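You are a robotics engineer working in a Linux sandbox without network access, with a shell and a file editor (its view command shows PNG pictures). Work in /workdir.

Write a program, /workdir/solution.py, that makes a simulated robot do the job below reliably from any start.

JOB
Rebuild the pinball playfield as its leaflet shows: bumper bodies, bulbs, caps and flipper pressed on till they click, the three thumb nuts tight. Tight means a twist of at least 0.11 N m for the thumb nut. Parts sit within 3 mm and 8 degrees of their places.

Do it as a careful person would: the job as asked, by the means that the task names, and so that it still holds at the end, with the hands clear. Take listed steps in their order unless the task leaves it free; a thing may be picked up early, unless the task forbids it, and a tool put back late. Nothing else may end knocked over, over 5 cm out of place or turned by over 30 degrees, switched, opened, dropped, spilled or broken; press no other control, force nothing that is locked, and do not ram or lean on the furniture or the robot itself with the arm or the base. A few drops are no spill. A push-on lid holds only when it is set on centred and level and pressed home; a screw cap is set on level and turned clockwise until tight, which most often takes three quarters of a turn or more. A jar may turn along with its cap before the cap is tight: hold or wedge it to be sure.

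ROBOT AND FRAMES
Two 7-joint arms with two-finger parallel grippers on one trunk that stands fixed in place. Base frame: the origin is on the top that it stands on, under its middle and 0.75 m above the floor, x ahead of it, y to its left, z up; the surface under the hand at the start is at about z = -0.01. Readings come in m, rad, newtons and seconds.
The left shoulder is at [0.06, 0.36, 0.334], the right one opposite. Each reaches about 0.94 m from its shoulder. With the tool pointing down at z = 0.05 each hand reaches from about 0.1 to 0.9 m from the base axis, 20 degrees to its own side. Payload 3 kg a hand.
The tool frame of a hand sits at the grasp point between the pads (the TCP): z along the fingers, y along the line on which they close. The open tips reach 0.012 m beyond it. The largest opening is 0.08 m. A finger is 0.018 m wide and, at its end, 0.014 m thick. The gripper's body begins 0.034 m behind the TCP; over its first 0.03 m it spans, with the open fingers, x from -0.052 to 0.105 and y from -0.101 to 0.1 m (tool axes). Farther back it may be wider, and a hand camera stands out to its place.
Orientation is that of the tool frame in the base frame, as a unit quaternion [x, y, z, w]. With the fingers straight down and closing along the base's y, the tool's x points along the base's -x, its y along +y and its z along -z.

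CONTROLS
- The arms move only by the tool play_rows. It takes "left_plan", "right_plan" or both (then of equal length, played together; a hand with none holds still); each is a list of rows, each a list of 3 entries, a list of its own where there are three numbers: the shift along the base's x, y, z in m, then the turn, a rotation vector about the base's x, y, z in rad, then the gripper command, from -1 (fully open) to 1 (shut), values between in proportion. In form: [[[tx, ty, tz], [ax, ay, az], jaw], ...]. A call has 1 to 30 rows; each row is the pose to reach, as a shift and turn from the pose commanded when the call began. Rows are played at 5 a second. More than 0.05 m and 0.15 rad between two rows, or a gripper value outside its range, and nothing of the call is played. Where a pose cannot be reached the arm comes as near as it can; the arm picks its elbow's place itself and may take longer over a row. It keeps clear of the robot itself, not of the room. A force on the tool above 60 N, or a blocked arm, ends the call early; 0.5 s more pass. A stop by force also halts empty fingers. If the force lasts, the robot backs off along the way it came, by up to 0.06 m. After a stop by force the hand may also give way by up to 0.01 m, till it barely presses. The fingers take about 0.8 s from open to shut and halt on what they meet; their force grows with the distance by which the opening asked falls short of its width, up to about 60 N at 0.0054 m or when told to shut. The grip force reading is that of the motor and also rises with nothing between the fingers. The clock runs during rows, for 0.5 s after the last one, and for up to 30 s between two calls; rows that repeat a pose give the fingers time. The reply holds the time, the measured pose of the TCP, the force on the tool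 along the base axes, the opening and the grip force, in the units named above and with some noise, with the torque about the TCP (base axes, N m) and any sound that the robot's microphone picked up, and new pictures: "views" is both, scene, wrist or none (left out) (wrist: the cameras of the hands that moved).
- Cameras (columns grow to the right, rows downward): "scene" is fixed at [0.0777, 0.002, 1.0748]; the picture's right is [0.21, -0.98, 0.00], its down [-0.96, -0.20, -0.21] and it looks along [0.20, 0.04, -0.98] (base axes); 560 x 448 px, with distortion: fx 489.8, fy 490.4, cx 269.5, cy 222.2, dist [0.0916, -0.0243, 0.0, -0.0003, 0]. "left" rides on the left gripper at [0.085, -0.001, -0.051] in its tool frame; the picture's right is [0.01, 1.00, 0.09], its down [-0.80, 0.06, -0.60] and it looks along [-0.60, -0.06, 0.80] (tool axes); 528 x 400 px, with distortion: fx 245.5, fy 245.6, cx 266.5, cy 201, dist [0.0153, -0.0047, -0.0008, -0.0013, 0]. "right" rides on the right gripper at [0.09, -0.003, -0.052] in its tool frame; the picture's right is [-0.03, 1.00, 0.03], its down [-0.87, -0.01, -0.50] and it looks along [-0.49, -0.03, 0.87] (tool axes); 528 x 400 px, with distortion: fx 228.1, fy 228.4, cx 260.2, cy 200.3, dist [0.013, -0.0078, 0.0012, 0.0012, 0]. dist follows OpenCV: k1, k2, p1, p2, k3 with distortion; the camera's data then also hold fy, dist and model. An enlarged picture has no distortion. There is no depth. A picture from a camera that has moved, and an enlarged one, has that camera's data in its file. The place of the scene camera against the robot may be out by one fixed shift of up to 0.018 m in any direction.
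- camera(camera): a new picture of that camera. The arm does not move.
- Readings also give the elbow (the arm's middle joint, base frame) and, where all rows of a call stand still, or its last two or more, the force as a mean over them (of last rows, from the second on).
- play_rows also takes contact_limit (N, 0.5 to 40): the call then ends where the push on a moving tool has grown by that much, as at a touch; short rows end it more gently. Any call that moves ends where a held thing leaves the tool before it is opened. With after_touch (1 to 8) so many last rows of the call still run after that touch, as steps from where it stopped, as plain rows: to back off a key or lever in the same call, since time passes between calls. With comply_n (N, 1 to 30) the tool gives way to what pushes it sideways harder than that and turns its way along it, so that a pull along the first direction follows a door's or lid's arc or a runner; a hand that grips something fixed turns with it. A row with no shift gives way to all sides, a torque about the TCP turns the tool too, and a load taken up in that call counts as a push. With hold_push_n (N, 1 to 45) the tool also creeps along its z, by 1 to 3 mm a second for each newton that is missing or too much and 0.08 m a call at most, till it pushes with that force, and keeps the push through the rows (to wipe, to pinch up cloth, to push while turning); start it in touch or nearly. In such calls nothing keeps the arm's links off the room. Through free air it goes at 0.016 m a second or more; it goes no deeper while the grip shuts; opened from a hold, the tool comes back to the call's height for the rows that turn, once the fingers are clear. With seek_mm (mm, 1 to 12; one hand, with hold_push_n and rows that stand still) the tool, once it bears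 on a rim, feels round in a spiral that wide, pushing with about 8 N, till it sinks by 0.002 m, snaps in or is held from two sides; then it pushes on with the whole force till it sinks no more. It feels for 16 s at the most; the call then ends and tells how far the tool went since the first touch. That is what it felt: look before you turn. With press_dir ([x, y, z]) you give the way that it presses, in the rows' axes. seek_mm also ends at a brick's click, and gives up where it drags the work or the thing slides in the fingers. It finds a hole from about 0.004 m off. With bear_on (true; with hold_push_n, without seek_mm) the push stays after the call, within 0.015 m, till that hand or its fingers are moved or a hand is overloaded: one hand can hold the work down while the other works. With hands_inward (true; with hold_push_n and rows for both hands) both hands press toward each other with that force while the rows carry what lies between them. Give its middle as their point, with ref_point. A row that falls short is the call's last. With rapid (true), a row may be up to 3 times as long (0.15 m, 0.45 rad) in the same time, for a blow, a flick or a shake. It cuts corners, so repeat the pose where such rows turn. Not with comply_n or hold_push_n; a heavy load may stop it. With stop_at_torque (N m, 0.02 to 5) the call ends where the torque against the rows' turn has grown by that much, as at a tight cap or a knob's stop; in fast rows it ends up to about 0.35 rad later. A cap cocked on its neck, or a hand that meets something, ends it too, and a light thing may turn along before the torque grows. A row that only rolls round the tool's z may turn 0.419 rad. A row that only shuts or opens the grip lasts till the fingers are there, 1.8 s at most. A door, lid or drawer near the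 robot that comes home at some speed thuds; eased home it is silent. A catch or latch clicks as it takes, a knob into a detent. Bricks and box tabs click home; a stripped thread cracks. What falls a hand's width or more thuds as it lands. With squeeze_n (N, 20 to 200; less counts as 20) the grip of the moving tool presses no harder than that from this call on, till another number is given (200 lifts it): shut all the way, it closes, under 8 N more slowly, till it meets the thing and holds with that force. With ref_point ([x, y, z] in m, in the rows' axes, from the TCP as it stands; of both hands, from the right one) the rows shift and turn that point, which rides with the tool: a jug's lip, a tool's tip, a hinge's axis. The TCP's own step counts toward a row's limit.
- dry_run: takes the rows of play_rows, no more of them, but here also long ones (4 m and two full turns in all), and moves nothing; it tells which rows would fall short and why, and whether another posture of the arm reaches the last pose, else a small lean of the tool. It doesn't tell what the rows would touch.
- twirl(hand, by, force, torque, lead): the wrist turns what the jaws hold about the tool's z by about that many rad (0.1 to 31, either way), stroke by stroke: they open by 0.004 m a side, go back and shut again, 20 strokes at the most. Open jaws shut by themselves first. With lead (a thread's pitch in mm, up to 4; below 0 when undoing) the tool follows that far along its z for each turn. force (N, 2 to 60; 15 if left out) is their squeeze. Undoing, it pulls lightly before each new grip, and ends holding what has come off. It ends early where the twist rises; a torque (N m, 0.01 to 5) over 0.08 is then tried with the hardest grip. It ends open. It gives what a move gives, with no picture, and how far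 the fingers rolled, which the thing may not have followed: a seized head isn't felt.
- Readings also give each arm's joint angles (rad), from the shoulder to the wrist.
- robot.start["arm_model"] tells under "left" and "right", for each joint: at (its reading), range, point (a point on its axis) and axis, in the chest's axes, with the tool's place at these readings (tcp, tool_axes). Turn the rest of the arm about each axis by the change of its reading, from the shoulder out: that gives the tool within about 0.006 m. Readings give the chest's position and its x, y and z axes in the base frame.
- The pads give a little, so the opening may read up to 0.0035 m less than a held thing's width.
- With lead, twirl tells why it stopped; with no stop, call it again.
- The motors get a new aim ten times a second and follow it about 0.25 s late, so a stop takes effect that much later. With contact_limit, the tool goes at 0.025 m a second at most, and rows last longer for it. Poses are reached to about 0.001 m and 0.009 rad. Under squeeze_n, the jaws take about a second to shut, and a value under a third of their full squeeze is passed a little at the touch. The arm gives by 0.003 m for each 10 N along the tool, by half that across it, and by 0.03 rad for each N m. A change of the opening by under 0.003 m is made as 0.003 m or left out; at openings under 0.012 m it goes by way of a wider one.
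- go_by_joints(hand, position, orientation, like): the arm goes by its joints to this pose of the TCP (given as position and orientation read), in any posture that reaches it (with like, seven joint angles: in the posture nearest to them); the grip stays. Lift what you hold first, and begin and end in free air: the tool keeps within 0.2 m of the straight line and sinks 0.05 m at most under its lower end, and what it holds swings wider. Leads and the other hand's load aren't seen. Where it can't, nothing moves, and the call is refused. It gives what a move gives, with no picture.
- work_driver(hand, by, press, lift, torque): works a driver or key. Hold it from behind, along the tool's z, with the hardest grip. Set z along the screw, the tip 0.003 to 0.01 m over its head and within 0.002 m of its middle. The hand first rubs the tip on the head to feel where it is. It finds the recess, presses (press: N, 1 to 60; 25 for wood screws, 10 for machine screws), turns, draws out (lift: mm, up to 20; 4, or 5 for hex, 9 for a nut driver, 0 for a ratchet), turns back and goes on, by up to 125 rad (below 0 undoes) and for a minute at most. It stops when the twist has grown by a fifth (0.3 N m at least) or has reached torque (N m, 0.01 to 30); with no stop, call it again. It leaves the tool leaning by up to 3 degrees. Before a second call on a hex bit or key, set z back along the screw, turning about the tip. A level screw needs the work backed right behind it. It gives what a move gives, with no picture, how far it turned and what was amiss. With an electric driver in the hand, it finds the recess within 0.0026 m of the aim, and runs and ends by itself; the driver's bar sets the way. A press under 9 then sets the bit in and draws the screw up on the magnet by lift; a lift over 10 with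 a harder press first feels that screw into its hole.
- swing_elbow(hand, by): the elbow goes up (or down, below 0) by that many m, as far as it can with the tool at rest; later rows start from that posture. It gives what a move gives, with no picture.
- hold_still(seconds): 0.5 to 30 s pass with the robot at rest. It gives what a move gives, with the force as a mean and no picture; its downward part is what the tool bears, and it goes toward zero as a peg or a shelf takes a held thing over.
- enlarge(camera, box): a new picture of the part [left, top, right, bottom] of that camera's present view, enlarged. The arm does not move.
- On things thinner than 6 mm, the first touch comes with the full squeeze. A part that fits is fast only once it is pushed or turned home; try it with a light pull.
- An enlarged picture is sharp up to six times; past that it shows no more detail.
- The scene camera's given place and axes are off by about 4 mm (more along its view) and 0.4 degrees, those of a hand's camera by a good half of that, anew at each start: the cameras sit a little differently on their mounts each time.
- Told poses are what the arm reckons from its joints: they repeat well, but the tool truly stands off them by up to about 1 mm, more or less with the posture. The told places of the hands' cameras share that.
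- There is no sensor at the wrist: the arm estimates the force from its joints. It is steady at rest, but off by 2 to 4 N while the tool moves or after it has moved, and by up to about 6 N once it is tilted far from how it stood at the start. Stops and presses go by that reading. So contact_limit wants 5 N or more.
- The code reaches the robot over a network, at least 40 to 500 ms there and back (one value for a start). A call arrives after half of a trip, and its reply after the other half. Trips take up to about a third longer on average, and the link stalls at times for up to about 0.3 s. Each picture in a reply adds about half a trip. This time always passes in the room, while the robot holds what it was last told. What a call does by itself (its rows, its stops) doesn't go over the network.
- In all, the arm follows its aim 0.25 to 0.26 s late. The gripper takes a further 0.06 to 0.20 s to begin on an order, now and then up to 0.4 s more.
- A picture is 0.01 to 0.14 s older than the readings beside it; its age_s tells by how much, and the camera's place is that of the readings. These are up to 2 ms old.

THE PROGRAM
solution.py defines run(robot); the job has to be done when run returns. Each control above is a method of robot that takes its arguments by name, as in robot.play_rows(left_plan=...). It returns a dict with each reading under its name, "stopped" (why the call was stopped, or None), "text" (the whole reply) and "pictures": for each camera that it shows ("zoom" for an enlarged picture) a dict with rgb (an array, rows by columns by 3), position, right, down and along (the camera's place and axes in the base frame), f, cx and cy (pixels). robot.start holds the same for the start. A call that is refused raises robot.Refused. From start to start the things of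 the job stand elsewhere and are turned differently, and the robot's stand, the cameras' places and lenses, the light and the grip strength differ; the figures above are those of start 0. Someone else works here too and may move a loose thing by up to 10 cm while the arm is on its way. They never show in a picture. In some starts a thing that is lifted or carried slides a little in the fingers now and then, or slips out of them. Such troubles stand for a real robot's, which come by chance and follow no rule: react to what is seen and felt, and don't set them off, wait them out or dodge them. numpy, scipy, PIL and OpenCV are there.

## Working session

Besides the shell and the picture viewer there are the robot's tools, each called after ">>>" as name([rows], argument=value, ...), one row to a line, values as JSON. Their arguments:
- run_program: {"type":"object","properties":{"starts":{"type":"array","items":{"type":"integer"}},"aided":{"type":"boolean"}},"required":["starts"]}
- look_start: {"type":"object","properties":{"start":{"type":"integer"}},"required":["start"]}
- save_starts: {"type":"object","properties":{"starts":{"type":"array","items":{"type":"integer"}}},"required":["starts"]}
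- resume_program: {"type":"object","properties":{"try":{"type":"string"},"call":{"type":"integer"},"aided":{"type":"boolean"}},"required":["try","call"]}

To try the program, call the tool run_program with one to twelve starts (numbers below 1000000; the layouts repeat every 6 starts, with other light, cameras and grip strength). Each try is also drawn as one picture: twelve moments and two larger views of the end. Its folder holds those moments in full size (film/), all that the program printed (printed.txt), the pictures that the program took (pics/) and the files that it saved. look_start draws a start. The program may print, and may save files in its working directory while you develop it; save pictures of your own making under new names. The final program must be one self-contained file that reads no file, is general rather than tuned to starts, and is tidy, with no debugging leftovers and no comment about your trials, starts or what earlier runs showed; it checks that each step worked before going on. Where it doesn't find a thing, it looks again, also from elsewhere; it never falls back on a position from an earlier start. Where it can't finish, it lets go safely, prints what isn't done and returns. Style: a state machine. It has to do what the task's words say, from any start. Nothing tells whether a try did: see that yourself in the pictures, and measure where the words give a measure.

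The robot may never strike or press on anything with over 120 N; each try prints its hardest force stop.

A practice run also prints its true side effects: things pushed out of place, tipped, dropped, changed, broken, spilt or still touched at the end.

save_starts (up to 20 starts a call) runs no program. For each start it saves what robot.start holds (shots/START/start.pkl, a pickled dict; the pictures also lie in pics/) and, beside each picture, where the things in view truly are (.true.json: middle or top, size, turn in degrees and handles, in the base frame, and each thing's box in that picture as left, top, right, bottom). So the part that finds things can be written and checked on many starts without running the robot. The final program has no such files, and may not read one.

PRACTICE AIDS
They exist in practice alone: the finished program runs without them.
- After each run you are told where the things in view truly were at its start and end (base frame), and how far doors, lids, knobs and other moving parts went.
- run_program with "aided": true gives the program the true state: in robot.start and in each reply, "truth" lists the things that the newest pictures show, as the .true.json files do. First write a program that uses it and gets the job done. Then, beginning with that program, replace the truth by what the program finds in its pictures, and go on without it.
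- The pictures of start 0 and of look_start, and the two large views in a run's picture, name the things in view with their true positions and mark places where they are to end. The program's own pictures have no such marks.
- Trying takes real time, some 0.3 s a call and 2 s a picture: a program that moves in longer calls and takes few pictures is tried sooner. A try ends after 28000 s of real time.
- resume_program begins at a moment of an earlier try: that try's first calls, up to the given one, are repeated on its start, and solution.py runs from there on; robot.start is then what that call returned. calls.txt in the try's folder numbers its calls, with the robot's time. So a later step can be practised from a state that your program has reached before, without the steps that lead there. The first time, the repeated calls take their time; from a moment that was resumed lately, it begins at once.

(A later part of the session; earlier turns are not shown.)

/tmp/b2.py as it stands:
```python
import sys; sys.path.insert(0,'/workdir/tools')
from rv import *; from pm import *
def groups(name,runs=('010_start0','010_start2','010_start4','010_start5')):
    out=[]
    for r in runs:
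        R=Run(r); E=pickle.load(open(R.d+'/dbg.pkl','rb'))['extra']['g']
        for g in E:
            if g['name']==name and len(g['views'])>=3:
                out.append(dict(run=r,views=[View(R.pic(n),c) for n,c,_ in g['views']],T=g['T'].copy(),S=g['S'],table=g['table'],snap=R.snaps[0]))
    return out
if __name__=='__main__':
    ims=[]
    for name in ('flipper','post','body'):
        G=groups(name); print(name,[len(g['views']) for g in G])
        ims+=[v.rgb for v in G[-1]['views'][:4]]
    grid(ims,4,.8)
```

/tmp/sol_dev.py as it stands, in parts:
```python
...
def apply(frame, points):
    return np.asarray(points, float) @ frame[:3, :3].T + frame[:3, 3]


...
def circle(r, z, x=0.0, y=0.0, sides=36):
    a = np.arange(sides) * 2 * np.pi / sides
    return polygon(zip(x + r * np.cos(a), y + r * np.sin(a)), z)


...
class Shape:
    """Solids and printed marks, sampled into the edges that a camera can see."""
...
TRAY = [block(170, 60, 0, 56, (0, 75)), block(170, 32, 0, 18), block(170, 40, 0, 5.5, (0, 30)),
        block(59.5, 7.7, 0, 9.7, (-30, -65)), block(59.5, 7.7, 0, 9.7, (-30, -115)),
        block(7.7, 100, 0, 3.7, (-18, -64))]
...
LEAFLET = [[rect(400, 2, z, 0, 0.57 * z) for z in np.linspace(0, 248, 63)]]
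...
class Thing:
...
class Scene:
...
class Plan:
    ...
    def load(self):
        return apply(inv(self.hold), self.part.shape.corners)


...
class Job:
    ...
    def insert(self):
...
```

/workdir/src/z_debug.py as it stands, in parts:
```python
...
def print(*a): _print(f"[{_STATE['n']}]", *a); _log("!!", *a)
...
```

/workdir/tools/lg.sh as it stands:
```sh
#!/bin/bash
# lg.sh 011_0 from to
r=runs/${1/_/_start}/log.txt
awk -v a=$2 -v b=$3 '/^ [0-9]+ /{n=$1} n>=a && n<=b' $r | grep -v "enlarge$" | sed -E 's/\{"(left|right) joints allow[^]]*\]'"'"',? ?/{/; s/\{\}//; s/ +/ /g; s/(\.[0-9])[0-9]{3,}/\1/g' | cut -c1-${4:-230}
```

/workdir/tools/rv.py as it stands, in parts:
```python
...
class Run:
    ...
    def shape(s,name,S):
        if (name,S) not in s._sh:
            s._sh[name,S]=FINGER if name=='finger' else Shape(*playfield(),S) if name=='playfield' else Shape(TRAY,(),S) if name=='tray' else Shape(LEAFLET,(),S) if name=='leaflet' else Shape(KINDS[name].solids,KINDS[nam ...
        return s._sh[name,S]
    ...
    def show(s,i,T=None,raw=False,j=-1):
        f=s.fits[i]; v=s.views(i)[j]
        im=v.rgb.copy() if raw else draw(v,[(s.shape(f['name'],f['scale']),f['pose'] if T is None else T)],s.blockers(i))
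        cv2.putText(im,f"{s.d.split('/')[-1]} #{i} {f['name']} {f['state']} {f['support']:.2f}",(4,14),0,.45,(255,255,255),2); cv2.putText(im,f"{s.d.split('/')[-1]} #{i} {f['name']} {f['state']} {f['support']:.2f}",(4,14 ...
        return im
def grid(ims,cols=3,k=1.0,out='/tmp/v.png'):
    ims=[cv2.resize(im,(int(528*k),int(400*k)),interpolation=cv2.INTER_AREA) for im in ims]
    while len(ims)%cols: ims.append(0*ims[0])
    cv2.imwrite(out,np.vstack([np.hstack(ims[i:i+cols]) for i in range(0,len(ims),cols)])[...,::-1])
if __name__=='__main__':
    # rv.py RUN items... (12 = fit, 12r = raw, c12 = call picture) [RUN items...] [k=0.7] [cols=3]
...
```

```bash
cd /workdir && ls runs/011_start3 runs/011_start3/film; cat tools/dev.py; cat tools/bundle.py; cat tools/pm.py; cat /tmp/b4.py
```

```text
runs/011_start3:
calls.txt
dbg.pkl
film
film.png
log.txt
pics
printed.txt
solution.py

runs/011_start3/film:
00_0s.png
01_41s.png
02_95s.png
03_135s.png
04_194s.png
05_298s.png
06_423s.png
07_651s.png
08_766s.png
09_957s.png
10_1231s.png
11_1366s.png
import sys,pickle,glob,json,time; sys.path.insert(0,'/workdir/tools')
from u import tile,save
import numpy as np
np.set_printoptions(precision=2,suppress=True,linewidth=170)
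_src=''.join(open(f).read() for f in sorted(glob.glob('/workdir/src/[0a-y]_*.py')))
open('/tmp/sol_dev.py','w').write(_src); sys.path.insert(0,'/tmp')
from sol_dev import *
def told(p):
    T=np.eye(4); T[:3,:3]=Rotation.from_matrix(np.array([p['right'],p['down'],p['along']]).T).as_matrix(); T[:3,3]=np.array(p['position'])*1000; return T
def toolT(p):
    T=np.eye(4); T[:3,:3]=Rotation.from_quat(p['Q']).as_matrix(); T[:3,3]=np.array(p['P'])*1000; return T
def draw(v,items,blockers=(),k=1):
    im=cv2.resize(v.rgb,None,fx=k,fy=k,interpolation=cv2.INTER_CUBIC) if k!=1 else v.rgb.copy()
    for sh,T in items:
        P,uv,n=v.outline(sh,T,blockers)
        if not len(P): continue
        z=v.pixels_per_mm(P.mean(0))
        o=v.nearest_edges(uv,n,3)
        for q,e in zip(uv,o):
            x,y=np.round((q+.5)*k-.5).astype(int)
            im[y:y+2,x:x+2]=(0,255,0) if abs(e)<2.5*np.hypot(.4,.07*z) else (255,0,255)
    return im
def six(T): return np.r_[T[:3,3],Rotation.from_matrix(T[:3,:3]).as_euler('ZYX',degrees=True)]
from dev import *
def bundle(build,g,groups,S,reaches=(2,1.5,1,.7,.5,.4,.3,.3),sig=1.0,verbose=True):
    """groups: list of dict(views,T,blockers,S?) ; g: dict of params"""
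    keys=list(g); g=dict(g); g0=dict(g); K=len(keys)
    for it,reach in enumerate(reaches):
        sh=Shape(*build(**g)); dP=[]
        for k in keys:
            # same sample fractions on perturbed edges
            dP.append((pts_like(build(**{**g,k:g[k]+1e-3}),build(**g),sh)-sh.points)/1e-3)
        dP=np.array(dP).reshape(K,len(sh.points),3)
        Js=[];rs=[];ws=[];tot=0
        for j,G in enumerate(groups):
            s=G.get('S',S); F=G['T']@np.diag([s,s,s,1])
            for v in G['views']:
                i=sh.visible(F,v.eye,G.get('blockers',()))
                P=apply(F,sh.points[i]); uv=v.project(P); al=v.project(P+sh.tangents[i]@F[:3,:3].T)-uv
                k=v.shows(uv)&(norm(al,axis=1)>.25*v.f/norm(P-v.eye,axis=1))
                if k.sum()<5: continue
                i,P,uv,n=i[k],P[k],uv[k],unit(al[k,::-1]*(1,-1))
                z=v.pixels_per_mm(P.mean(0)); win=max(2.5,reach*z); noise=np.hypot(.4,.07*z)
                o=v.nearest_edges(uv,n,win); ok=np.isfinite(o); tot+=len(o)
                l=apply(inv(v.camera),P); sl=(np.c_[n,-(n*l[:,:2]).sum(1)/l[:,2]]*v.f/l[:,2:])@v.camera[:3,:3].T
                J=np.zeros((len(P),K+6*len(groups)))
                J[:,:K]=((dP[:,i]@F[:3,:3].T)*sl).sum(2).T
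                J[:,K+6*j:K+6*j+6]=np.c_[sl,np.cross(P-apply(F,sh.centre),sl)]
                Js.append(J[ok]/noise); rs.append(o[ok]/noise); ws.append(np.full(ok.sum(),max(1,win/4/noise)))
        J=np.vstack(Js); r=np.concatenate(rs); w0=np.concatenate(ws); x=np.zeros(J.shape[1])
        st=np.r_[np.full(K,1/sig**2),np.concatenate([G.get('stiff',[.1,.1,.1,30,30,30]) for G in groups])]; pull=np.r_[[g0[k]-g[k] for k in keys],np.zeros(6*len(groups))]
        for soft in (3,2,1,1,1,1):
            w=1/(1+((r-J@x)/w0/soft)**2)*.2
            x=np.linalg.solve((J.T*w)@J+np.diag(st),J.T@(w*r)+st*pull)
        for a,k in enumerate(keys): g[k]+=x[a]
        for j,G in enumerate(groups): G['T']=twist(x[K+6*j:K+6*j+6],apply(G['T'],sh.centre*G.get('S',S)))@G['T']
    if verbose: print('support %.2f med %.2f'%((abs(r-J@x)<2.5).sum()/tot,np.median(abs(r-J@x))),{k:round(float(v),2) for k,v in g.items()})
    return g
def ab(m):
    A=[];B=[]
    for s in m[0]:
        a=np.array(s); b=np.roll(a,-1,1)
        A+=[a.reshape(-1,3),a[:-1].reshape(-1,3)]; B+=[b.reshape(-1,3),a[1:].reshape(-1,3)]
    for l,n in m[1]: A.append(l[:-1]); B.append(l[1:])
    return np.vstack(A),np.vstack(B)
def pts_like(m1,m0,sh):
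    a,b=ab(m0); L=norm(b-a,axis=1); e=np.cumsum(L); al=np.arange(0,e[-1],sh.radius**.5/3.5)[1:]; i=np.searchsorted(e,al)
    a,b=ab(m1); return b[i]+(a-b)[i]*((e[i]-al)/L[i])[:,None]
from bundle import *
def bat(r0,r1,l,z):
    a=np.arccos((11-5.5)/46); t=np.linspace(-a,a,9); h=np.linspace(a,2*np.pi-a,15)
    return apply(pose(yaw=200),np.r_[np.c_[l+r1*np.cos(t),r1*np.sin(t),0*t+z],np.c_[r0*np.cos(h),r0*np.sin(h),0*h+z]])
def skirt(h=4,c=.01,hr=14.8,H=14,w=17.9,d=13.5,hole=3.3,hx=21.5,R=28.85):
    return [lathe((R,0),(R,h-c),(R-c,h),(hr,h),(hr,H))],[mark(rect(w,d,H)),mark(rect(w,d,0),(0,0,-1))]+[mark(circle(hole,z,x),(0,0,n)) for x in(-hx,hx) for z,n in((h,1),(0,-1))]
def ring(ri=16,H=9,c=1,c2=1,hi=4,rr=2.4,rl=51,tl=2,tr=1,R=27.9,hx=21.5):
    return [lathe((ri,.1),(ri,0),(R-c2,0),(R,c2),(R,H-c),(R-c,H),(ri,hi),(ri,0.2))]+[lathe((tr,-rl),(rr,tl-rl),(rr,0),at=(x,0)) for x in(-hx,hx)],[]
def body(nr=15.5,nh=22.8,sh=28.9,R=24.8,c=1,ri=22.1,fh=31,br=6.6,bh=28.9,bb=6.5,H=39):
    return [lathe((bb,5),(bb,0),(nr,0),(nr,nh),(R,sh),(R,H-c),(R-c,H),(ri,H),(ri,fh),(br,bh),(br,6))],[]
def bulb(pr=2.8,pl=7,h1=12,r2=5.2,h2=15,r3=3,h3=17.2,H=18,R=5.9):
    return [lathe((pr,-pl),(pr,0)),lathe((R,0),(R,h1),(r2,h2),(r3,h3),(.5,H))],[]
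def cap(h1=19,r2=26.3,H=23,wr=23,yr=5.7,ri=25,R=27.9):
    return [lathe((ri,8),(ri,0),(R,0),(R,h1),(r2,H))],[mark(circle(wr,H)),mark(circle(yr,H))]
def target(D=10,H=32,tw=16,td=6,tl=11,bz=17,r1=12,r2=8,r3=4,W=28):
    F=pose(0,-D/2,bz,0,0,90)
    return [block(W,D,0,H),block(tw,td,-tl,0)],[mark(apply(F,circle(r,0)),(0,-1,0)) for r in(r1,r2,r3)]
def flipper(r0=11,r1=5.5,H=22,c=1,b0=11,b1=17,bw=.6,hw=8.6,hx=0,hy=0,l=46):
    return [[bat(r0+d,r1+d,l,z) for d,z in((0,0),(0,b0),(bw,b0),(bw,b1),(0,b1),(0,H-c),(-c,H))]],[mark(rect(hw,hw,0,hx,hy),(0,0,-1))]
def post(rb=7.9,wr=6,b0=14,b1=18,br=8,ur=6.5,H=26,hole=2.8,hb=3,R=7.9):
    return [lathe((hb,5),(hb,0),(rb,0),(wr,b0),(br,b0),(br,b1),(ur,b1),(R,H),(hole,H),(hole,6))],[]
def nut(h1=11,tr=7,H=13,hole=2.7,c=1,R=8.7):
    return [lathe((hole,5),(hole,0),(R-c,0),(R,c),(R,h1),(tr,H),(hole,H),(hole,6))],[]
SH=dict(x0=60,y0=-83,x1=85,x2=117,y2=-64,y3=23,x4=98,y5=-50,hr=3.2,t=4,a0=103,b0=1,a1=80.6,b1=-36.4,a2=88.7,b2=-34.9,a3=86,b3=-60.4,a4=100.3,b4=-25.8,a5=92.5,b5=-27.8)
def shield(x0=60,y0=-83,x1=85,x2=117,y2=-64,y3=23,x4=98,y5=-50,hr=3.2,t=4,a0=103,b0=1,a1=80.6,b1=-36.4,a2=88.7,b2=-34.9,a3=86,b3=-60.4,a4=100.3,b4=-25.8,a5=92.5,b5=-27.8):
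    P=[(x0,y0),(x1,y0),(x2,y2),(x2,y3),(x4,y3),(x0,y5)]
    return [[polygon(P,0),polygon(P,t)]],[mark(circle(hr,z,*c),(0,0,n)) for c in((70,-72),(107,-52),(107,12)) for z,n in((t,1),(0,-1))]+[mark(polygon([(a0,b0),(a1,b1),(a2,b2),(a3,b3),(a4,b4),(a5,b5)],t))]
import inspect
def defaults(f,drop=1):
    d={k:v.default for k,v in inspect.signature(f).parameters.items()}; return dict(list(d.items())[:len(d)-drop])
def sec(h,y0,y1,z): return rect(2*h,y1-y0,z,0,(y0+y1)/2)
FING=Shape([[sec(8.8,0,14.5,-4),sec(8.8,0,14.3,11.5)],[sec(12.3,22,31.5,-30),sec(8.8,8,14.5,-4)]])
def fingers(T,w): return [(FING,T@pose(0,w/2)),(FING,T@pose(0,-w/2,0,180))]
import sys; sys.path.insert(0,'/tmp')
from b2 import *
def post(rb=7.96,h1=3.2,wr=6.1,b0=14.5,bm=16.7,b1=18.6,br=8.35,bt=6.6,h2=24.7,H=26,hole=2.8,R=8):
    return [lathe((rb,0),(rb,h1),(wr,b0),(br,bm),(bt,b1),(R,h2),(R,H))],[mark(circle(hole,H))]
def body(nr=14.54,nh=21.7,sh=29.1,R=24,c=1,cz=1.1,ri=21.4,fh=31.2,br=6.42,bh=29.2,H=39):
    return [lathe((nr,0),(nr,nh)),lathe((nr,nh),(R,sh),(R,H-cz),(R-c,H),(ri,H),(ri,fh),(br,bh))],[mark(circle(br,bh))]
def flipper(r0=11,r1=5.5,H=22,c=.8,b0=14.3,b1=19,bw=.6,l=46):
    return [[bat(r0+d,r1+d,l,z) for d,z in((0,0),(0,b0),(bw,b0),(bw,b1),(0,b1),(0,H-c),(-c,H))]],[]
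def skirt(h=4,hr=14.8,H=14,w=17.9,d=13.5,hole=3.3,hx=21.5,R=28.85):
    return [lathe((R,0),(R,h)),lathe((hr,h),(hr,H))],[mark(rect(w,d,H))]+[mark(circle(hole,h,x)) for x in(-hx,hx)]
def cap(h1=17.9,r2=25.4,H=23,wr=22.15,yr=6,R=27.9):
    return [lathe((R,0),(R,h1),(r2,H))],[mark(circle(wr,H)),mark(circle(yr,H))]
def nut(h1=11,tr=6.85,H=13,hole=2.65,c=1.4,R=8.7):
    return [lathe((R-c,0),(R,c),(R,h1),(tr,H))],[mark(circle(hole,H))]
def ring(ri=16.5,H=9,c=1.3,cz=1.4,c2=1.5,hi=4.2,R=27.9):
    return [lathe((ri,0),(R-c2,0),(R,c2),(R,H-cz),(R-c,H),(ri,hi),(ri,0.1))],[]
def bulb(h1=11.6,r2=4.5,h2=15.1,r3=2.8,h3=16.9,H=18,R=5.9):
    return [lathe((R,0),(R,h1),(r2,h2),(r3,h3),(.5,H))],[]
def target(D=9.7,H=31.5,bz=15.3,r1=12.07,r2=8.54,r3=4.6,W=28):
    F=pose(0,-D/2,bz,0,0,90)
    return [block(W,D,0,H)],[mark(apply(F,circle(r,0)),(0,-1,0)) for r in(r1,r2,r3)]
def shield(x0=-28,y0=-53,x1=-2.7,x2=29,y2=-34,y3=53,x4=10,y5=-20.1,hr=3.16,t=4):
    P=[(x0,y0),(x1,y0),(x2,y2),(x2,y3),(x4,y3),(x0,y5)]
    return [[polygon(P,0),polygon(P,t)]],[mark(circle(hr,t,*np.subtract(c,SHIELD_AT))) for c in STUDS]+[mark(polygon(BOLT,t))]
ims=[]
for name in sys.argv[1:]:
    f=globals()[name]; G=groups(name); V=[]; free=name in('ring','bulb','target','shield')
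    for g in G:
        sh=Shape(*f(),g['S']); T=g['T'] if free else pose(*g['T'][:2,3],g['table'],yaw_of(g['T']))
        g['T']=fit_shape(sh,g['views'],T,(3,3,3,3,3,3) if free else (3,3,.01,.01,.01,3),3).pose
        V+=[dict(views=[v],T=g['T'].copy(),S=g['S'],stiff=[1,1,1e3,1e9,1e9,3000]) for v in g['views']]
    print(name,end=' '); p=bundle(f,defaults(f,0),V,1,reaches=(1,1,.7,.5,.4,.3,.3),sig=.5)
    if free:
        for g in G: print('   ',six(inv(g['snap']['board'])@g['T'])/np.r_[[g['S']]*3,1,1,1]+(0,0,40,0,0,0))
    for g in V[0],V[-1]: ims+=[draw(v,[(Shape(*f(**p),g['S']),g['T'])]) for v in g['views']]
grid(ims,5,.75)
```

View /workdir/runs/011_start3/film.png

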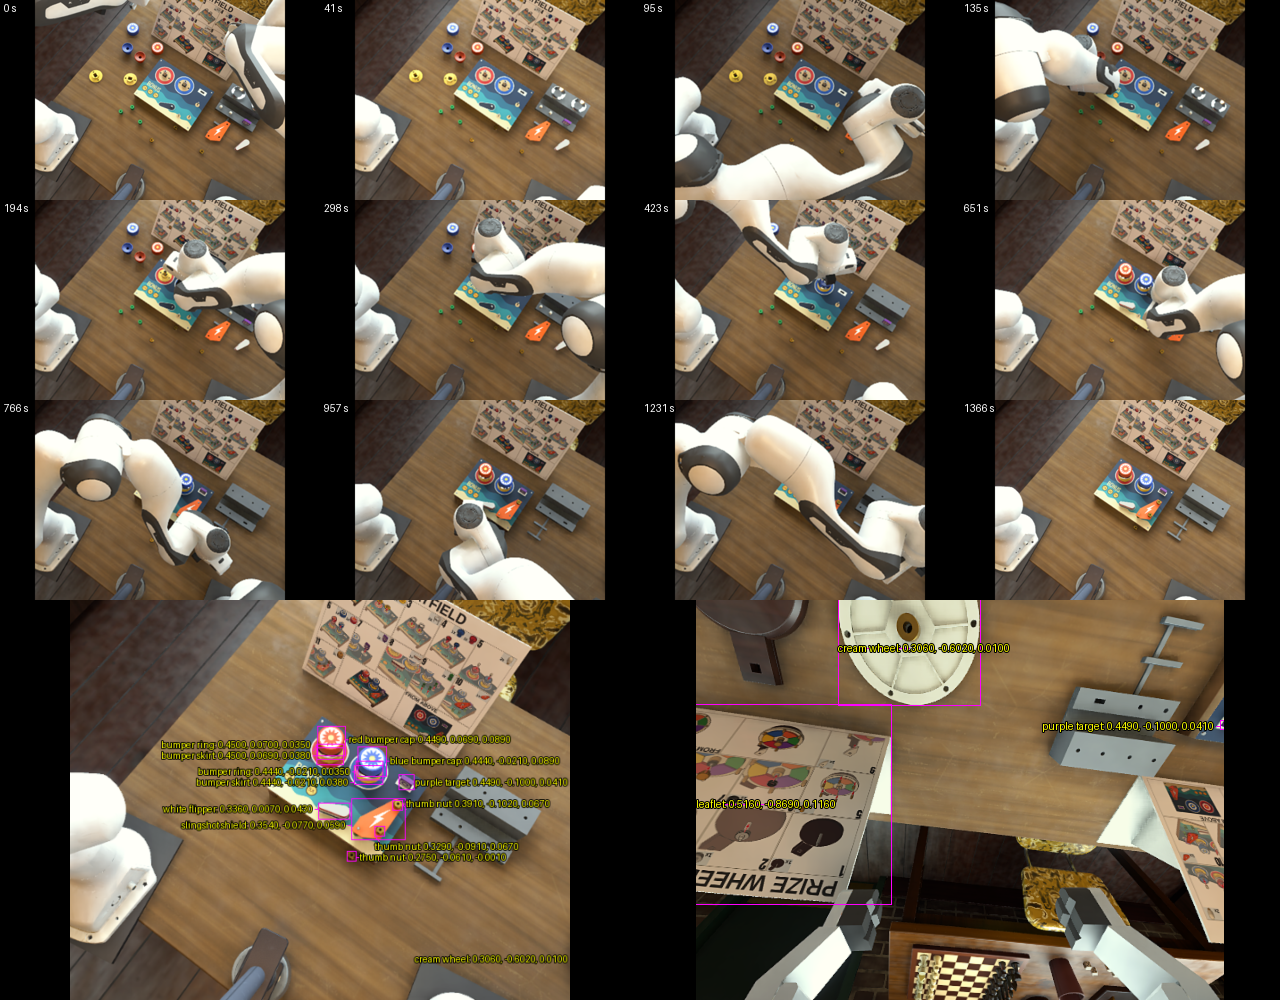

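```bash
cd /workdir && for i in 0 1 2 3 4 5; do echo "--- $i"; cat runs/011_start$i/printed.txt | cut -c1-150 | head -20; done
```

```text
--- 0
[382] grip: the flipper is not between the fingers
[396] grip: the flipper is not between the fingers
[410] grip: the flipper is not between the fingers
[424] grip: the flipper is not between the fingers
[438] grip: the flipper is not between the fingers
[452] grip: the flipper is not between the fingers
[454] not done: white flipper at (26, -56)
[454] not done: green post at (107, 12)
[454] not done: green post at (107, -52)
[454] not done: green post at (70, -72)
[454] not done: orange shield at (88, -30)
[454] not done: brass nut at (107, 12)
[454] not done: brass nut at (107, -52)
[454] not done: brass nut at (70, -72)
calls 454 t 653.8 cpu 45
--- 1
[485] choose: no hand can take the post
[509] choose: no hand can take the shield
[510] choose: no hand can take the shield
[511] choose: no hand can take the shield
[512] choose: no hand can take the shield
[513] choose: no hand can take the shield
[514] choose: no hand can take the shield
[516] not done: orange shield at (88, -30)
[516] not done: brass nut at (107, 12)
[516] not done: brass nut at (107, -52)
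[516] not done: brass nut at (70, -72)
calls 516 t 658.7 cpu 47
--- 2
[129] choose: no hand can take the skirt
[134] choose: no hand can take the skirt
[139] choose: no hand can take the skirt
[144] choose: no hand can take the skirt
[149] choose: no hand can take the skirt
[154] choose: no hand can take the skirt
[155] not done: yellow skirt at (17, 52)
[155] not done: chrome ring at (-75, 42)
[155] not done: chrome ring at (17, 52)
[155] not done: red body at (-75, 42)
[155] not done: blue body at (17, 52)
[155] not done: white bulb at (-75, 42)
[155] not done: white bulb at (17, 52)
[155] not done: red cap at (-75, 42)
[155] not done: blue cap at (17, 52)
[155] not done: purple target at (95, 70)
[155] not done: white flipper at (26, -56)
[155] not done: green post at (107, 12)
[155] not done: green post at (107, -52)
[155] not done: green post at (70, -72)
--- 3
[171] grip: the fingers met something beside the ring
[205] carry: the right hand did not arrive (stopped in row 2 (right hand): the force on the tool passed its limit at 77 N (the readings are from after
[207] carry: the right hand did not arrive (stopped in row 2 (right hand): the force on the tool passed its limit at 92 N (the readings are from after
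[867] no brass nut was found
[869] not done: brass nut at (70, -72)
calls 869 t 1366.2 cpu 81
--- 4
[286] press: the bulb did not click
[302] press: the bulb did not click
[316] press: the bulb did not click
[330] press: the bulb did not click
[344] press: the bulb did not click
[359] press: the bulb did not click
[363] not done: white bulb at (-75, 42)
[363] not done: white bulb at (17, 52)
[363] not done: red cap at (-75, 42)
[363] not done: blue cap at (17, 52)
[363] not done: purple target at (95, 70)
[363] not done: white flipper at (26, -56)
[363] not done: green post at (107, 12)
[363] not done: green post at (107, -52)
[363] not done: green post at (70, -72)
[363] not done: orange shield at (88, -30)
[363] not done: brass nut at (107, 12)
[363] not done: brass nut at (107, -52)
[363] not done: brass nut at (70, -72)
calls 363 t 502.6 cpu 36
--- 5
[100] choose: no hand can take the skirt
[101] choose: no hand can take the skirt
[102] choose: no hand can take the skirt
[103] choose: no hand can take the skirt
[104] choose: no hand can take the skirt
[105] choose: no hand can take the skirt
[107] not done: yellow skirt at (-75, 42)
[107] not done: yellow skirt at (17, 52)
[107] not done: chrome ring at (-75, 42)
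[107] not done: chrome ring at (17, 52)
[107] not done: red body at (-75, 42)
[107] not done: blue body at (17, 52)
[107] not done: white bulb at (-75, 42)
[107] not done: white bulb at (17, 52)
[107] not done: red cap at (-75, 42)
[107] not done: blue cap at (17, 52)
[107] not done: purple target at (95, 70)
[107] not done: white flipper at (26, -56)
[107] not done: green post at (107, 12)
[107] not done: green post at (107, -52)
```

```bash
cd /workdir && cat > tools/maps.py <<'E'
from rv import *
COL=dict(yellow=(230,210,0),red=(220,0,0),blue=(0,60,230),purple=(150,0,200),green=(0,170,60),orange=(255,120,0),brass=(170,120,20),white=(90,90,90),chrome=(0,160,160))
def scene_of(s,arms=None):
    sc=Scene(s['board'],s['scale'],arms); sh=dict(sc.shapes,leaflet=Shape(LEAFLET,(),s['leaflet']),tray=Shape(TRAY,(),sc.scale))
    sc.things+=[Thing(n,sh[n],T,c,l) for n,T,c,l in s['things']]; return sc
def top(sc,k=.55):
    im=np.full((int(720*k),int(1100*k),3),255,np.uint8)
    px=lambda P:np.round(np.c_[550-P[:,1],680-P[:,0]]*k).astype(np.int32)
    for t in sc.things:
        for so in t.shape.solids:
            cv2.polylines(im,[cv2.convexHull(px(apply(t.pose,so.reshape(-1,3))))],True,COL.get(t.colour,(150,150,150)),1 if not t.colour else 2)
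    for y in(360,-360):
        for r in(75,285): cv2.circle(im,tuple(px(np.array([[60,y]]))[0].tolist()),int(r*k),(200,200,255),1)
    cv2.circle(im,tuple(px(np.array([[0,0]]))[0].tolist()),int(55*k),(0,0,0),1)
    return im
if __name__=='__main__':
    ims=[]
    for a in sys.argv[1:]:
        R=Run(a.replace('_','_start')); s=R.snaps[min(R.snaps)]; im=top(scene_of(s)); cv2.putText(im,a,(5,15),0,.5,(0,0,0)); ims.append(im)
    while len(ims)%2: ims.append(0*ims[0])
    cv2.imwrite('/tmp/v.png',np.vstack([np.hstack(ims[i:i+2]) for i in range(0,len(ims),2)])[...,::-1])
E
cd tools && python3 maps.py 011_0 011_1 011_2 011_3 011_4 011_5; cd ..; tools/lg.sh 011_5 95 107 300; tools/lg.sh 011_2 120 134 330
```

```text
 fit#67 body 0.89 [444.88 229.46 -9.84 -94.36 -0.12 0.02] d [-0.17 0.22 0.03 -0.12 -0.01 -0.1 ]
 fit#68 cap 0.48 [449.32 226.74 -10.17 -94.97 0.16 -0.32] d [ 0.84 -0.48 -0.3 0.18 0.31 -0.72]
 fit#69 cap 0.13 [509.76 209.51 -9.72 -96.08 -0.06 0.14] d [-0.47 0.13 0.15 -0.07 -0.13 -1.83]
 fit#70 cap 1.00 [526.01 201.85 -9.92 -94.17 -0.14 0.08] d [ 0.76 -0.76 -0.05 -0.14 -0.07 0.08]
 fit#71 body 0.89 [448.91 314.85 -10.04 -92.71 -0.04 0.04] d [-0.11 0.05 -0.17 -0.05 -0.03 1.55]
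 fit#72 cap 0.46 [453.55 316.48 -10.33 -92.48 -0.13 -0.32] d [ 0.5 0.42 -0.46 -0.11 0.33 1.77]
 fit#73 cap 0.98 [535.92 317.97 -10.03 -93.92 -0.14 0.03] d [ 0.84 -0.64 -0.16 -0.14 -0.02 0.33]
 missing []
== choose yellow skirt at (-75, 42) (after call 100)
!! choose: no hand can take the skirt
== recover yellow skirt at (-75, 42) (after call 100)
 101 t116.3 play_ l (1, [0.0, 0.0, 0.0]) P [437.1, 256.1, 246.5] F [0.4, 0.0, -1.0] w 80.0 
== choose yellow skirt at (-75, 42) (after call 101)
!! choose: no hand can take the skirt
== recover yellow skirt at (-75, 42) (after call 101)
 102 t118.4 play_ l (1, [0.0, 0.0, 0.0]) P [437.1, 256.1, 246.5] F [0.4, 0.1, -1.0] w 80.0 
== choose yellow skirt at (-75, 42) (after call 102)
!! choose: no hand can take the skirt
== recover yellow skirt at (-75, 42) (after call 102)
 103 t120.5 play_ l (1, [0.0, 0.0, 0.0]) P [437.1, 256.1, 246.5] F [0.4, 0.1, -1.0] w 80.0 
== choose yellow skirt at (-75, 42) (after call 103)
!! choose: no hand can take the skirt
== recover yellow skirt at (-75, 42) (after call 103)
 104 t122.5 play_ l (1, [0.0, 0.0, 0.0]) P [437.1, 256.1, 246.5] F [0.4, 0.1, -1.0] w 80.0 
== choose yellow skirt at (-75, 42) (after call 104)
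!! choose: no hand can take the skirt
== recover yellow skirt at (-75, 42) (after call 104)
 105 t124.6 play_ l (1, [0.0, 0.0, 0.0]) P [437.1, 256.1, 246.5] F [0.3, 0.1, -1.0] w 80.0 
== choose yellow skirt at (-75, 42) (after call 105)
!! choose: no hand can take the skirt
== finish yellow skirt at (-75, 42) (after call 105)
 106 t128.8 play_ l (11, [3.6, 281.2, 113.5]) P [440.0, 536.7, 360.4] F [0.8, -0.1, -2.1] w 80.0 
 107 t133.8 go_by l P [439.9, 536.7, 360.4] F [-0.7, 0.6, -0.5] w 80.0 
== report yellow skirt at (-75, 42) (after call 107)
!! not done: yellow skirt at (-75, 42)
!! not done: yellow skirt at (17, 52)
!! not done: chrome ring at (-75, 42)
!! not done: chrome ring at (17, 52)
!! not done: red body at (-75, 42)
!! not done: blue body at (17, 52)
!! not done: white bulb at (-75, 42)
!! not done: white bulb at (17, 52)
!! not done: red cap at (-75, 42)
!! not done: blue cap at (17, 52)
!! not done: purple target at (95, 70)
!! not done: white flipper at (26, -56)
!! not done: green post at (107, 12)
!! not done: green post at (107, -52)
!! not done: green post at (70, -72)
!! not done: orange shield at (88, -30)
!! not done: brass nut at (107, 12)
!! not done: brass nut at (107, -52)
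!! not done: brass nut at (70, -72)
 120 t160.0 play_ r (8, [0.0, 0.0, 0.0]) {'hold_push_n': 12} P [382.5, 149.7, 59.2] F [-2.1, -3.0, 10.3] w 30.1 
 off [-0.07 0.15 0.66 0.24 0.07 0.22]
== release yellow skirt at (-75, 42) (after call 120)
 121 t161.1 play_ r (1, [0.0, 0.0, 2.8]) P [382.6, 149.7, 59.2] F [-1.5, -1.6, 6.9] w 30.1 
 122 t162.0 play_ r (1, [0.0, 0.0, 1.8]) P [382.5, 149.2, 59.1] F [-0.5, 1.9, 2.5] w 30.1 
 123 t163.3 play_ r (2, [0.0, 0.0, 0.0]) P [382.2, 149.2, 58.6] F [0.2, 1.2, -1.8] w 36.0 
 124 t164.6 play_ r (3, [0.0, 0.0, 25.0]) P [382.3, 149.1, 83.3] F [-1.3, 0.8, -1.3] w 36.0 
== verify yellow skirt at (-75, 42) (after call 124)
 fit#82 skirt 0.91 [383.3 150.1 40.25 -79.27 0.02 -0.2 ] d [ 0.06 0.2 -0.17 -0.02 0.22 0.1 ]
 seated [-0.19 0.07 -0.17 0.1 0.02 -0.22]
== choose yellow skirt at (17, 52) (after call 125)
 126 dry right hand would fall short: row 7, 8, 9 (row 7: the arm would meet the other arm; short by 0.008 m and 0.052 rad; another posture of the arm reaches the last pose)
 127 dry right hand would fall short: row 7, 8, 9, 10, 11, 12, 13, 14, 15, 16 (row 7: the arm would meet the other arm; short by 0.008 m and 0.052 rad; another posture of the arm reaches the last pose)
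 128 dry right hand would fall short: row 7, 8, 9, 10 (row 7: the arm would meet the other arm; short by 0.025 m and 0.192 rad; another posture of the arm reaches the last pose)
 129 dry right hand would fall short: row 6, 7, 8, 9, 10, 11, 12, 13, 14, 15, 16 (row 6: the arm would meet the other arm; short by 0.012 m and 0.122 rad; another posture of the arm reaches the last pose)
!! choose: no hand can take the skirt
== recover yellow skirt at (17, 52) (after call 129)
 130 t168.2 play_ r (4, [0.0, 0.0, 63.3]) P [382.2, 148.7, 146.8] F [-0.1, 0.2, -1.7] w 36.0 
== choose yellow skirt at (17, 52) (after call 130)
 131 dry right hand would fall short: row 7, 8, 9 (row 7: the arm would meet the other arm; short by 0.008 m and 0.052 rad; another posture of the arm reaches the last pose)
 132 dry right hand would fall short: row 7, 8, 9, 10, 11, 12, 13, 14, 15, 16 (row 7: the arm would meet the other arm; short by 0.008 m and 0.052 rad; another posture of the arm reaches the last pose)
 133 dry right hand would fall short: row 7, 8, 9, 10, 11 (row 7: the arm would meet the other arm; short by 0.025 m and 0.192 rad; another posture of the arm reaches the last pose)
 134 dry right hand would fall short: row 6, 7, 8, 9, 10, 11, 12, 13, 14, 15, 16 (row 6: the arm would meet the other arm; short by 0.006 m and 0.07 rad; another posture of the arm reaches the last pose)
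!! choose: no hand can take the skirt
== recover yellow skirt at (17, 52) (after call 134)
```

View /tmp/v.png

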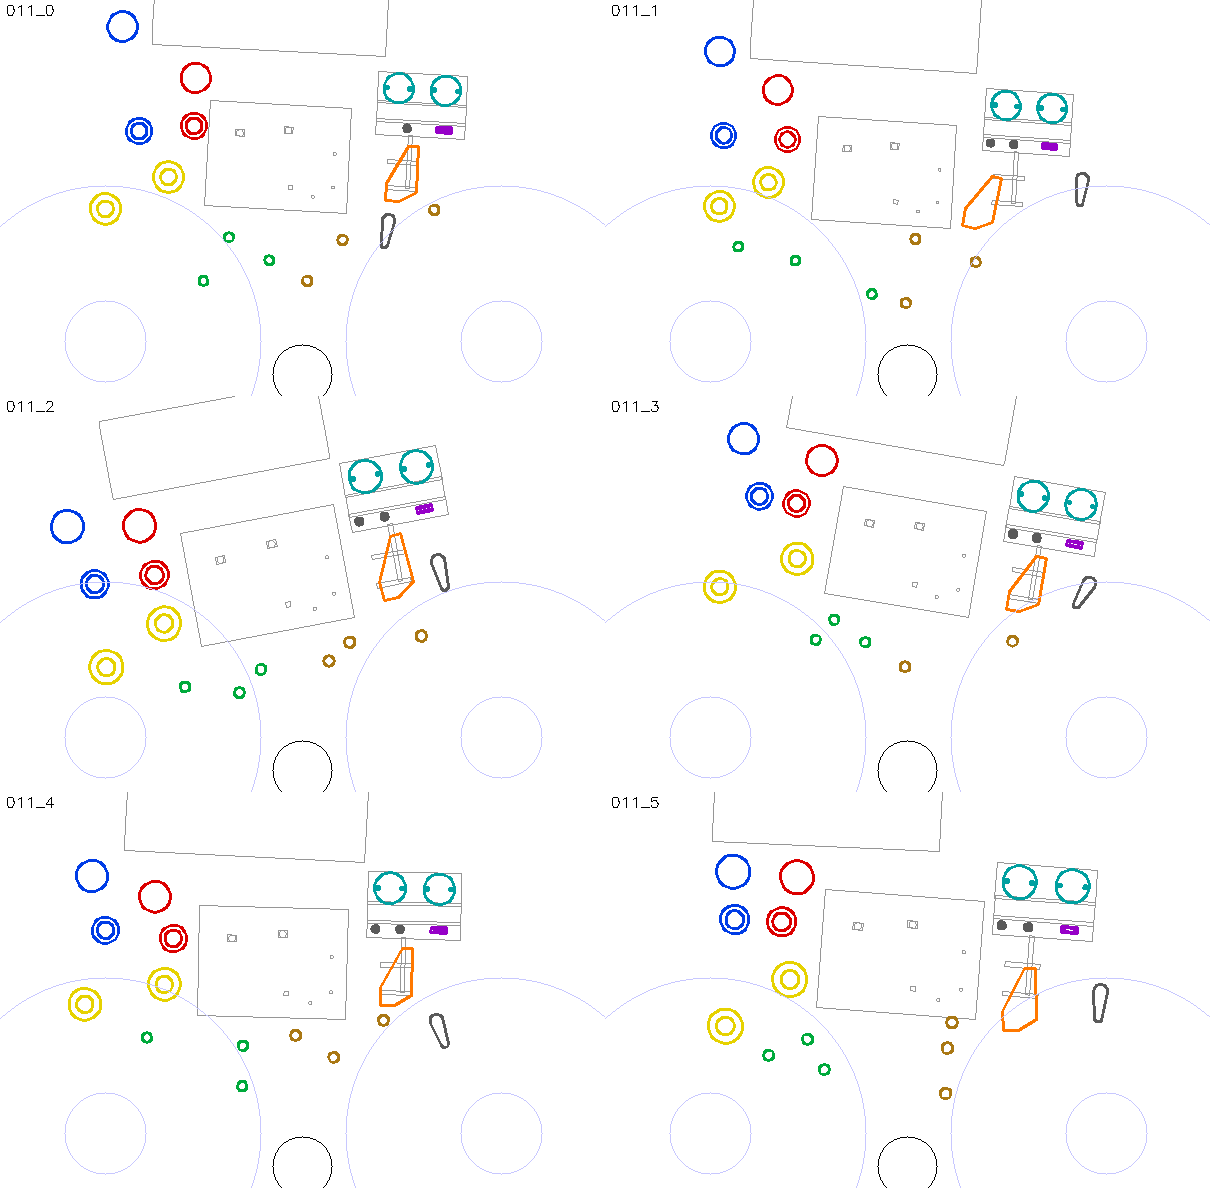

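```bash
cd /workdir && cut -c1-170 runs/007_start2/printed.txt | head -50; grep -n "def run" -A40 runs/007_start2/solution.py | cut -c1-200 | head -50; tools/lg.sh 011_0 368 382 260
```

```text
441 105.89046621322632
52:def run(robot):
53-    b=B(robot)
54-    b.go('right',[0.42,-0.2,0.3],ori(0)); b.go('left',[0.42,0.45,0.35],ori(0))
55-    b.go('right',[0.36,-0.1,0.2],ori(160)); b.snap('right','trunk1')
56-    b.go('right',[0.33,0.08,0.2],ori(200)); b.snap('right','trunk2')
57-    b.go('right',[0.36,0.15,0.2],ori(140)); b.snap('right','base1')
58-    b.go('right',[0.45,-0.1,0.25],ori(70,-15)); b.snap('right','leaf')
59-    b.go('right',[0.45,-0.35,0.35],ori(-70,-15)); b.snap('right','rightside')
60-    b.go('left',[0.42,0.35,0.35],ori(70,-15)); b.snap('left','leftside')
61-    b.go('right',[0.45,-0.5,0.38],ori(0)); b.go('left',[0.42,0.15,0.2],ori(-90))
62-    b.dump()
63-    P,Q=b.pose('left'); out={}
64-    pts=[(x,y) for x in (.15,.19,.23,.27,.31,.35) for y in (.42,.36,.3,.24,.18,.12)]+[(x,y) for x in (.11,.14,.17,.2,.25) for y in (.06,0,-.08)]+[(x,y) for x in (.19,.23,.27,.33) for y in (-.2,-.28
65-    t=time.time()
66-    for x,y in pts:
67-        for yaw in (45,0,-45,-90,-135,-180,-225):
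68-            w=[0,0,np.radians(yaw+90)]
69-            r=robot.dry_run(left_plan=[[list(np.array([x,y,.12])-P),w,-1],[list(np.array([x,y,.01])-P),w,-1]])
70-            out[x,y,yaw]=r['text']
71-        if time.time()-t>1200: break
72-    print(len(out),time.time()-t)
73-    pickle.dump(out,open('reach.pkl','wb'))
 368 t539.2 play_ l (5, [-0.1, -0.1, -14.7]) {'contact_limit': 8} P [456.1, -50.1, 63.0] F [0.3, -2.2, 5.3] w 8.3 
 369 t541.7 play_ l (8, [0.0, 0.0, 0.0]) {'hold_push_n': 12} P [456.3, -50.2, 63.0] F [-1.7, 0.1, 11.6] w 8.3 
 off [ 1.12 0.1 -0.22 0.12 -0.31 0.13]
== release purple target at (95, 70) (after call 369)
 370 t542.7 play_ l (1, [0.0, 0.0, 3.2]) P [456.2, -50.1, 63.0] F [0.2, -2.6, 4.1] w 8.3 
 371 t544.1 play_ l (2, [0.0, 0.0, 0.0]) P [456.2, -50.0, 61.7] F [0.0, -0.6, 2.1] w 14.4 
 372 t545.5 play_ l (3, [0.0, 0.0, 25.0]) P [456.2, -49.0, 86.8] F [-0.2, -0.3, -0.2] w 14.4 
== verify purple target at (95, 70) (after call 372)
 fit#159 target 0.88 [456.88 -50.09 28.56 -92.45 -0.72 -0.06] d [-0.18 -0.36 -0.22 -0.74 0.11 0.73]
 seated [ 0.42 0.55 -0.22 0.73 -0.74 -0.08]
== choose white flipper at (26, -56) (after call 373)
 374 t550.6 play_ l (18, [-15.7, 586.5, 273.2]) P [440.1, 537.4, 360.0] F [0.7, -0.8, 2.0] w 14.4 
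 375 dry every row is in reach
 plan 7.9 right mounts [ 260.74 -152.25 10.27 79.31 -0.97 -0.16] [334.81 41.66 49.21 16.84 0. 0. ] cpu 0.1
== approach white flipper at (26, -56) (after call 375)
 376 t555.8 play_ r (18, [-179.9, 385.6, -231.0]) P [260.1, -152.3, 128.0] F [2.7, 0.3, -2.1] w 66.2 
 fit#160 flipper 0.94 [ 279.74 -155.81 -9.42 -30.73 -0.05 0.14] d [-0.04 -0.12 -0.11 -0.83 0.23 -0.05]
 378 t558.2 play_ r (7, [0.6, 0.1, -95.1]) P [261.1, -152.5, 72.2] F [2.4, -0.2, -1.3] w 66.2 {'right hand out of reach, approached as far as the arm can': "row 5 (row 5: the arm would meet the robot's body; short by 0.012 m and 0.0 rad)", "right joints allow 
 fit#161 flipper 0.95 [ 279.64 -155.9 -9.48 -30.74 -0.11 -0.12] d [-1.1 0.16 -0.05 -0.26 0.07 -0.01]
 fit#162 flipper 0.95 [ 279.73 -155.77 -9.68 -30.73 -0.11 -0.16] d [ 0.09 0.13 -0.2 -0.03 0.03 0.02]
 380 t560.0 play_ r (4, [-0.3, 0.4, -46.5]) P [260.9, -152.5, 72.2] F [2.4, -0.1, -1.2] w 66.2 {'right hand out of reach, approached as far as the arm can': 'row 1 (row 1: joint 4 at its end (1 is at the shoulder); short by 0.012 m and 0.0 rad)', "right joints
== grip white flipper at (26, -56) (after call 380)
 381 t561.0 play_ r (13, [-0.1, 0.4, -62.3]) {'contact_limit': 9} P [260.9, -152.5, 72.2] F [2.3, -0.1, -1.2] w 66.2 {'right hand out of reach, approached as far as the arm can': "row 1 (row 1: the arm would meet the robot's body; short by 0.004 m and 0.0 rad)
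 382 t562.9 play_ r (2, [0.0, 0.0, 0.0]) {'squeeze_n': 200} P [260.9, -152.5, 72.2] F [2.3, -0.1, -1.4] w 0.0 
!! grip: the flipper is not between the fingers
== recover white flipper at (26, -56) (after call 382)
```

```bash
cd /workdir && python3 -c "
import pickle,numpy as np
np.set_printoptions(precision=3,suppress=True,linewidth=200)
s=pickle.load(open('shots/0/start.pkl','rb'))
for k,v in s['arm_model']['left'].items(): print(k,np.array(v).round(3).tolist())
print(s['arm_model']['right']['point'][0], s['arm_model']['right']['range'])
for i in range(12):
    s=pickle.load(open(f'shots/{i}/start.pkl','rb')); print(i,s['chest position'],np.round(s['arm_model']['left']['point'][0],3),s['left_position'],s['right_position'])
"
```

```text
at [0.012, -0.286, 0.02, 2.564, 0.008, 0.865, 0.026]
range [[-2.862, 2.862], [-1.728, 1.728], [-2.862, 2.862], [0.105, 3.037], [-2.862, 2.862], [-0.576, 3.124], [-3.648, 2.077]]
point [[0.06, 0.36, 0.0], [0.06, 0.36, 0.0], [-0.029, 0.361, 0.303], [0.05, 0.358, 0.326], [0.395, 0.349, 0.14], [0.395, 0.349, 0.14], [0.483, 0.346, 0.033]]
axis [[0.0, 0.0, -1.0], [0.012, 1.0, 0.0], [0.282, -0.004, -0.959], [0.032, 1.0, 0.006], [-0.76, 0.02, 0.649], [0.026, 1.0, -0.001], [0.001, 0.0, 1.0]]Traceback (most recent call last):
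  File "<string>", line 5, in <module>
    for k,v in s['arm_model']['left'].items(): print(k,np.array(v).round(3).tolist())
                                                       ~~~~~~~~~~~~~~~~~^^^
numpy._core._exceptions._UFuncOutputCastingError: Cannot cast ufunc 'multiply' output from dtype('float64') to dtype('bool') with casting rule 'same_kind'
```

```bash
cd /workdir/tools && cat > /tmp/ih.py <<'E'
import sys; sys.path.insert(0,'/workdir/tools')
from rv import *
ims=[];seen=set()
for r in('011_start3',):
    R=Run(r)
    for i,f in enumerate(R.fits):
        if f['state']=='align' and f['name']!='playfield' and f['name'] not in seen:
            seen.add(f['name']); ims.append(R.show(i))
            if f['name'] in('bulb','target'): ims.append(R.show(i,raw=True))
grid(ims,4,.85)
E
python3 /tmp/ih.py
```

```text
(no output)
```

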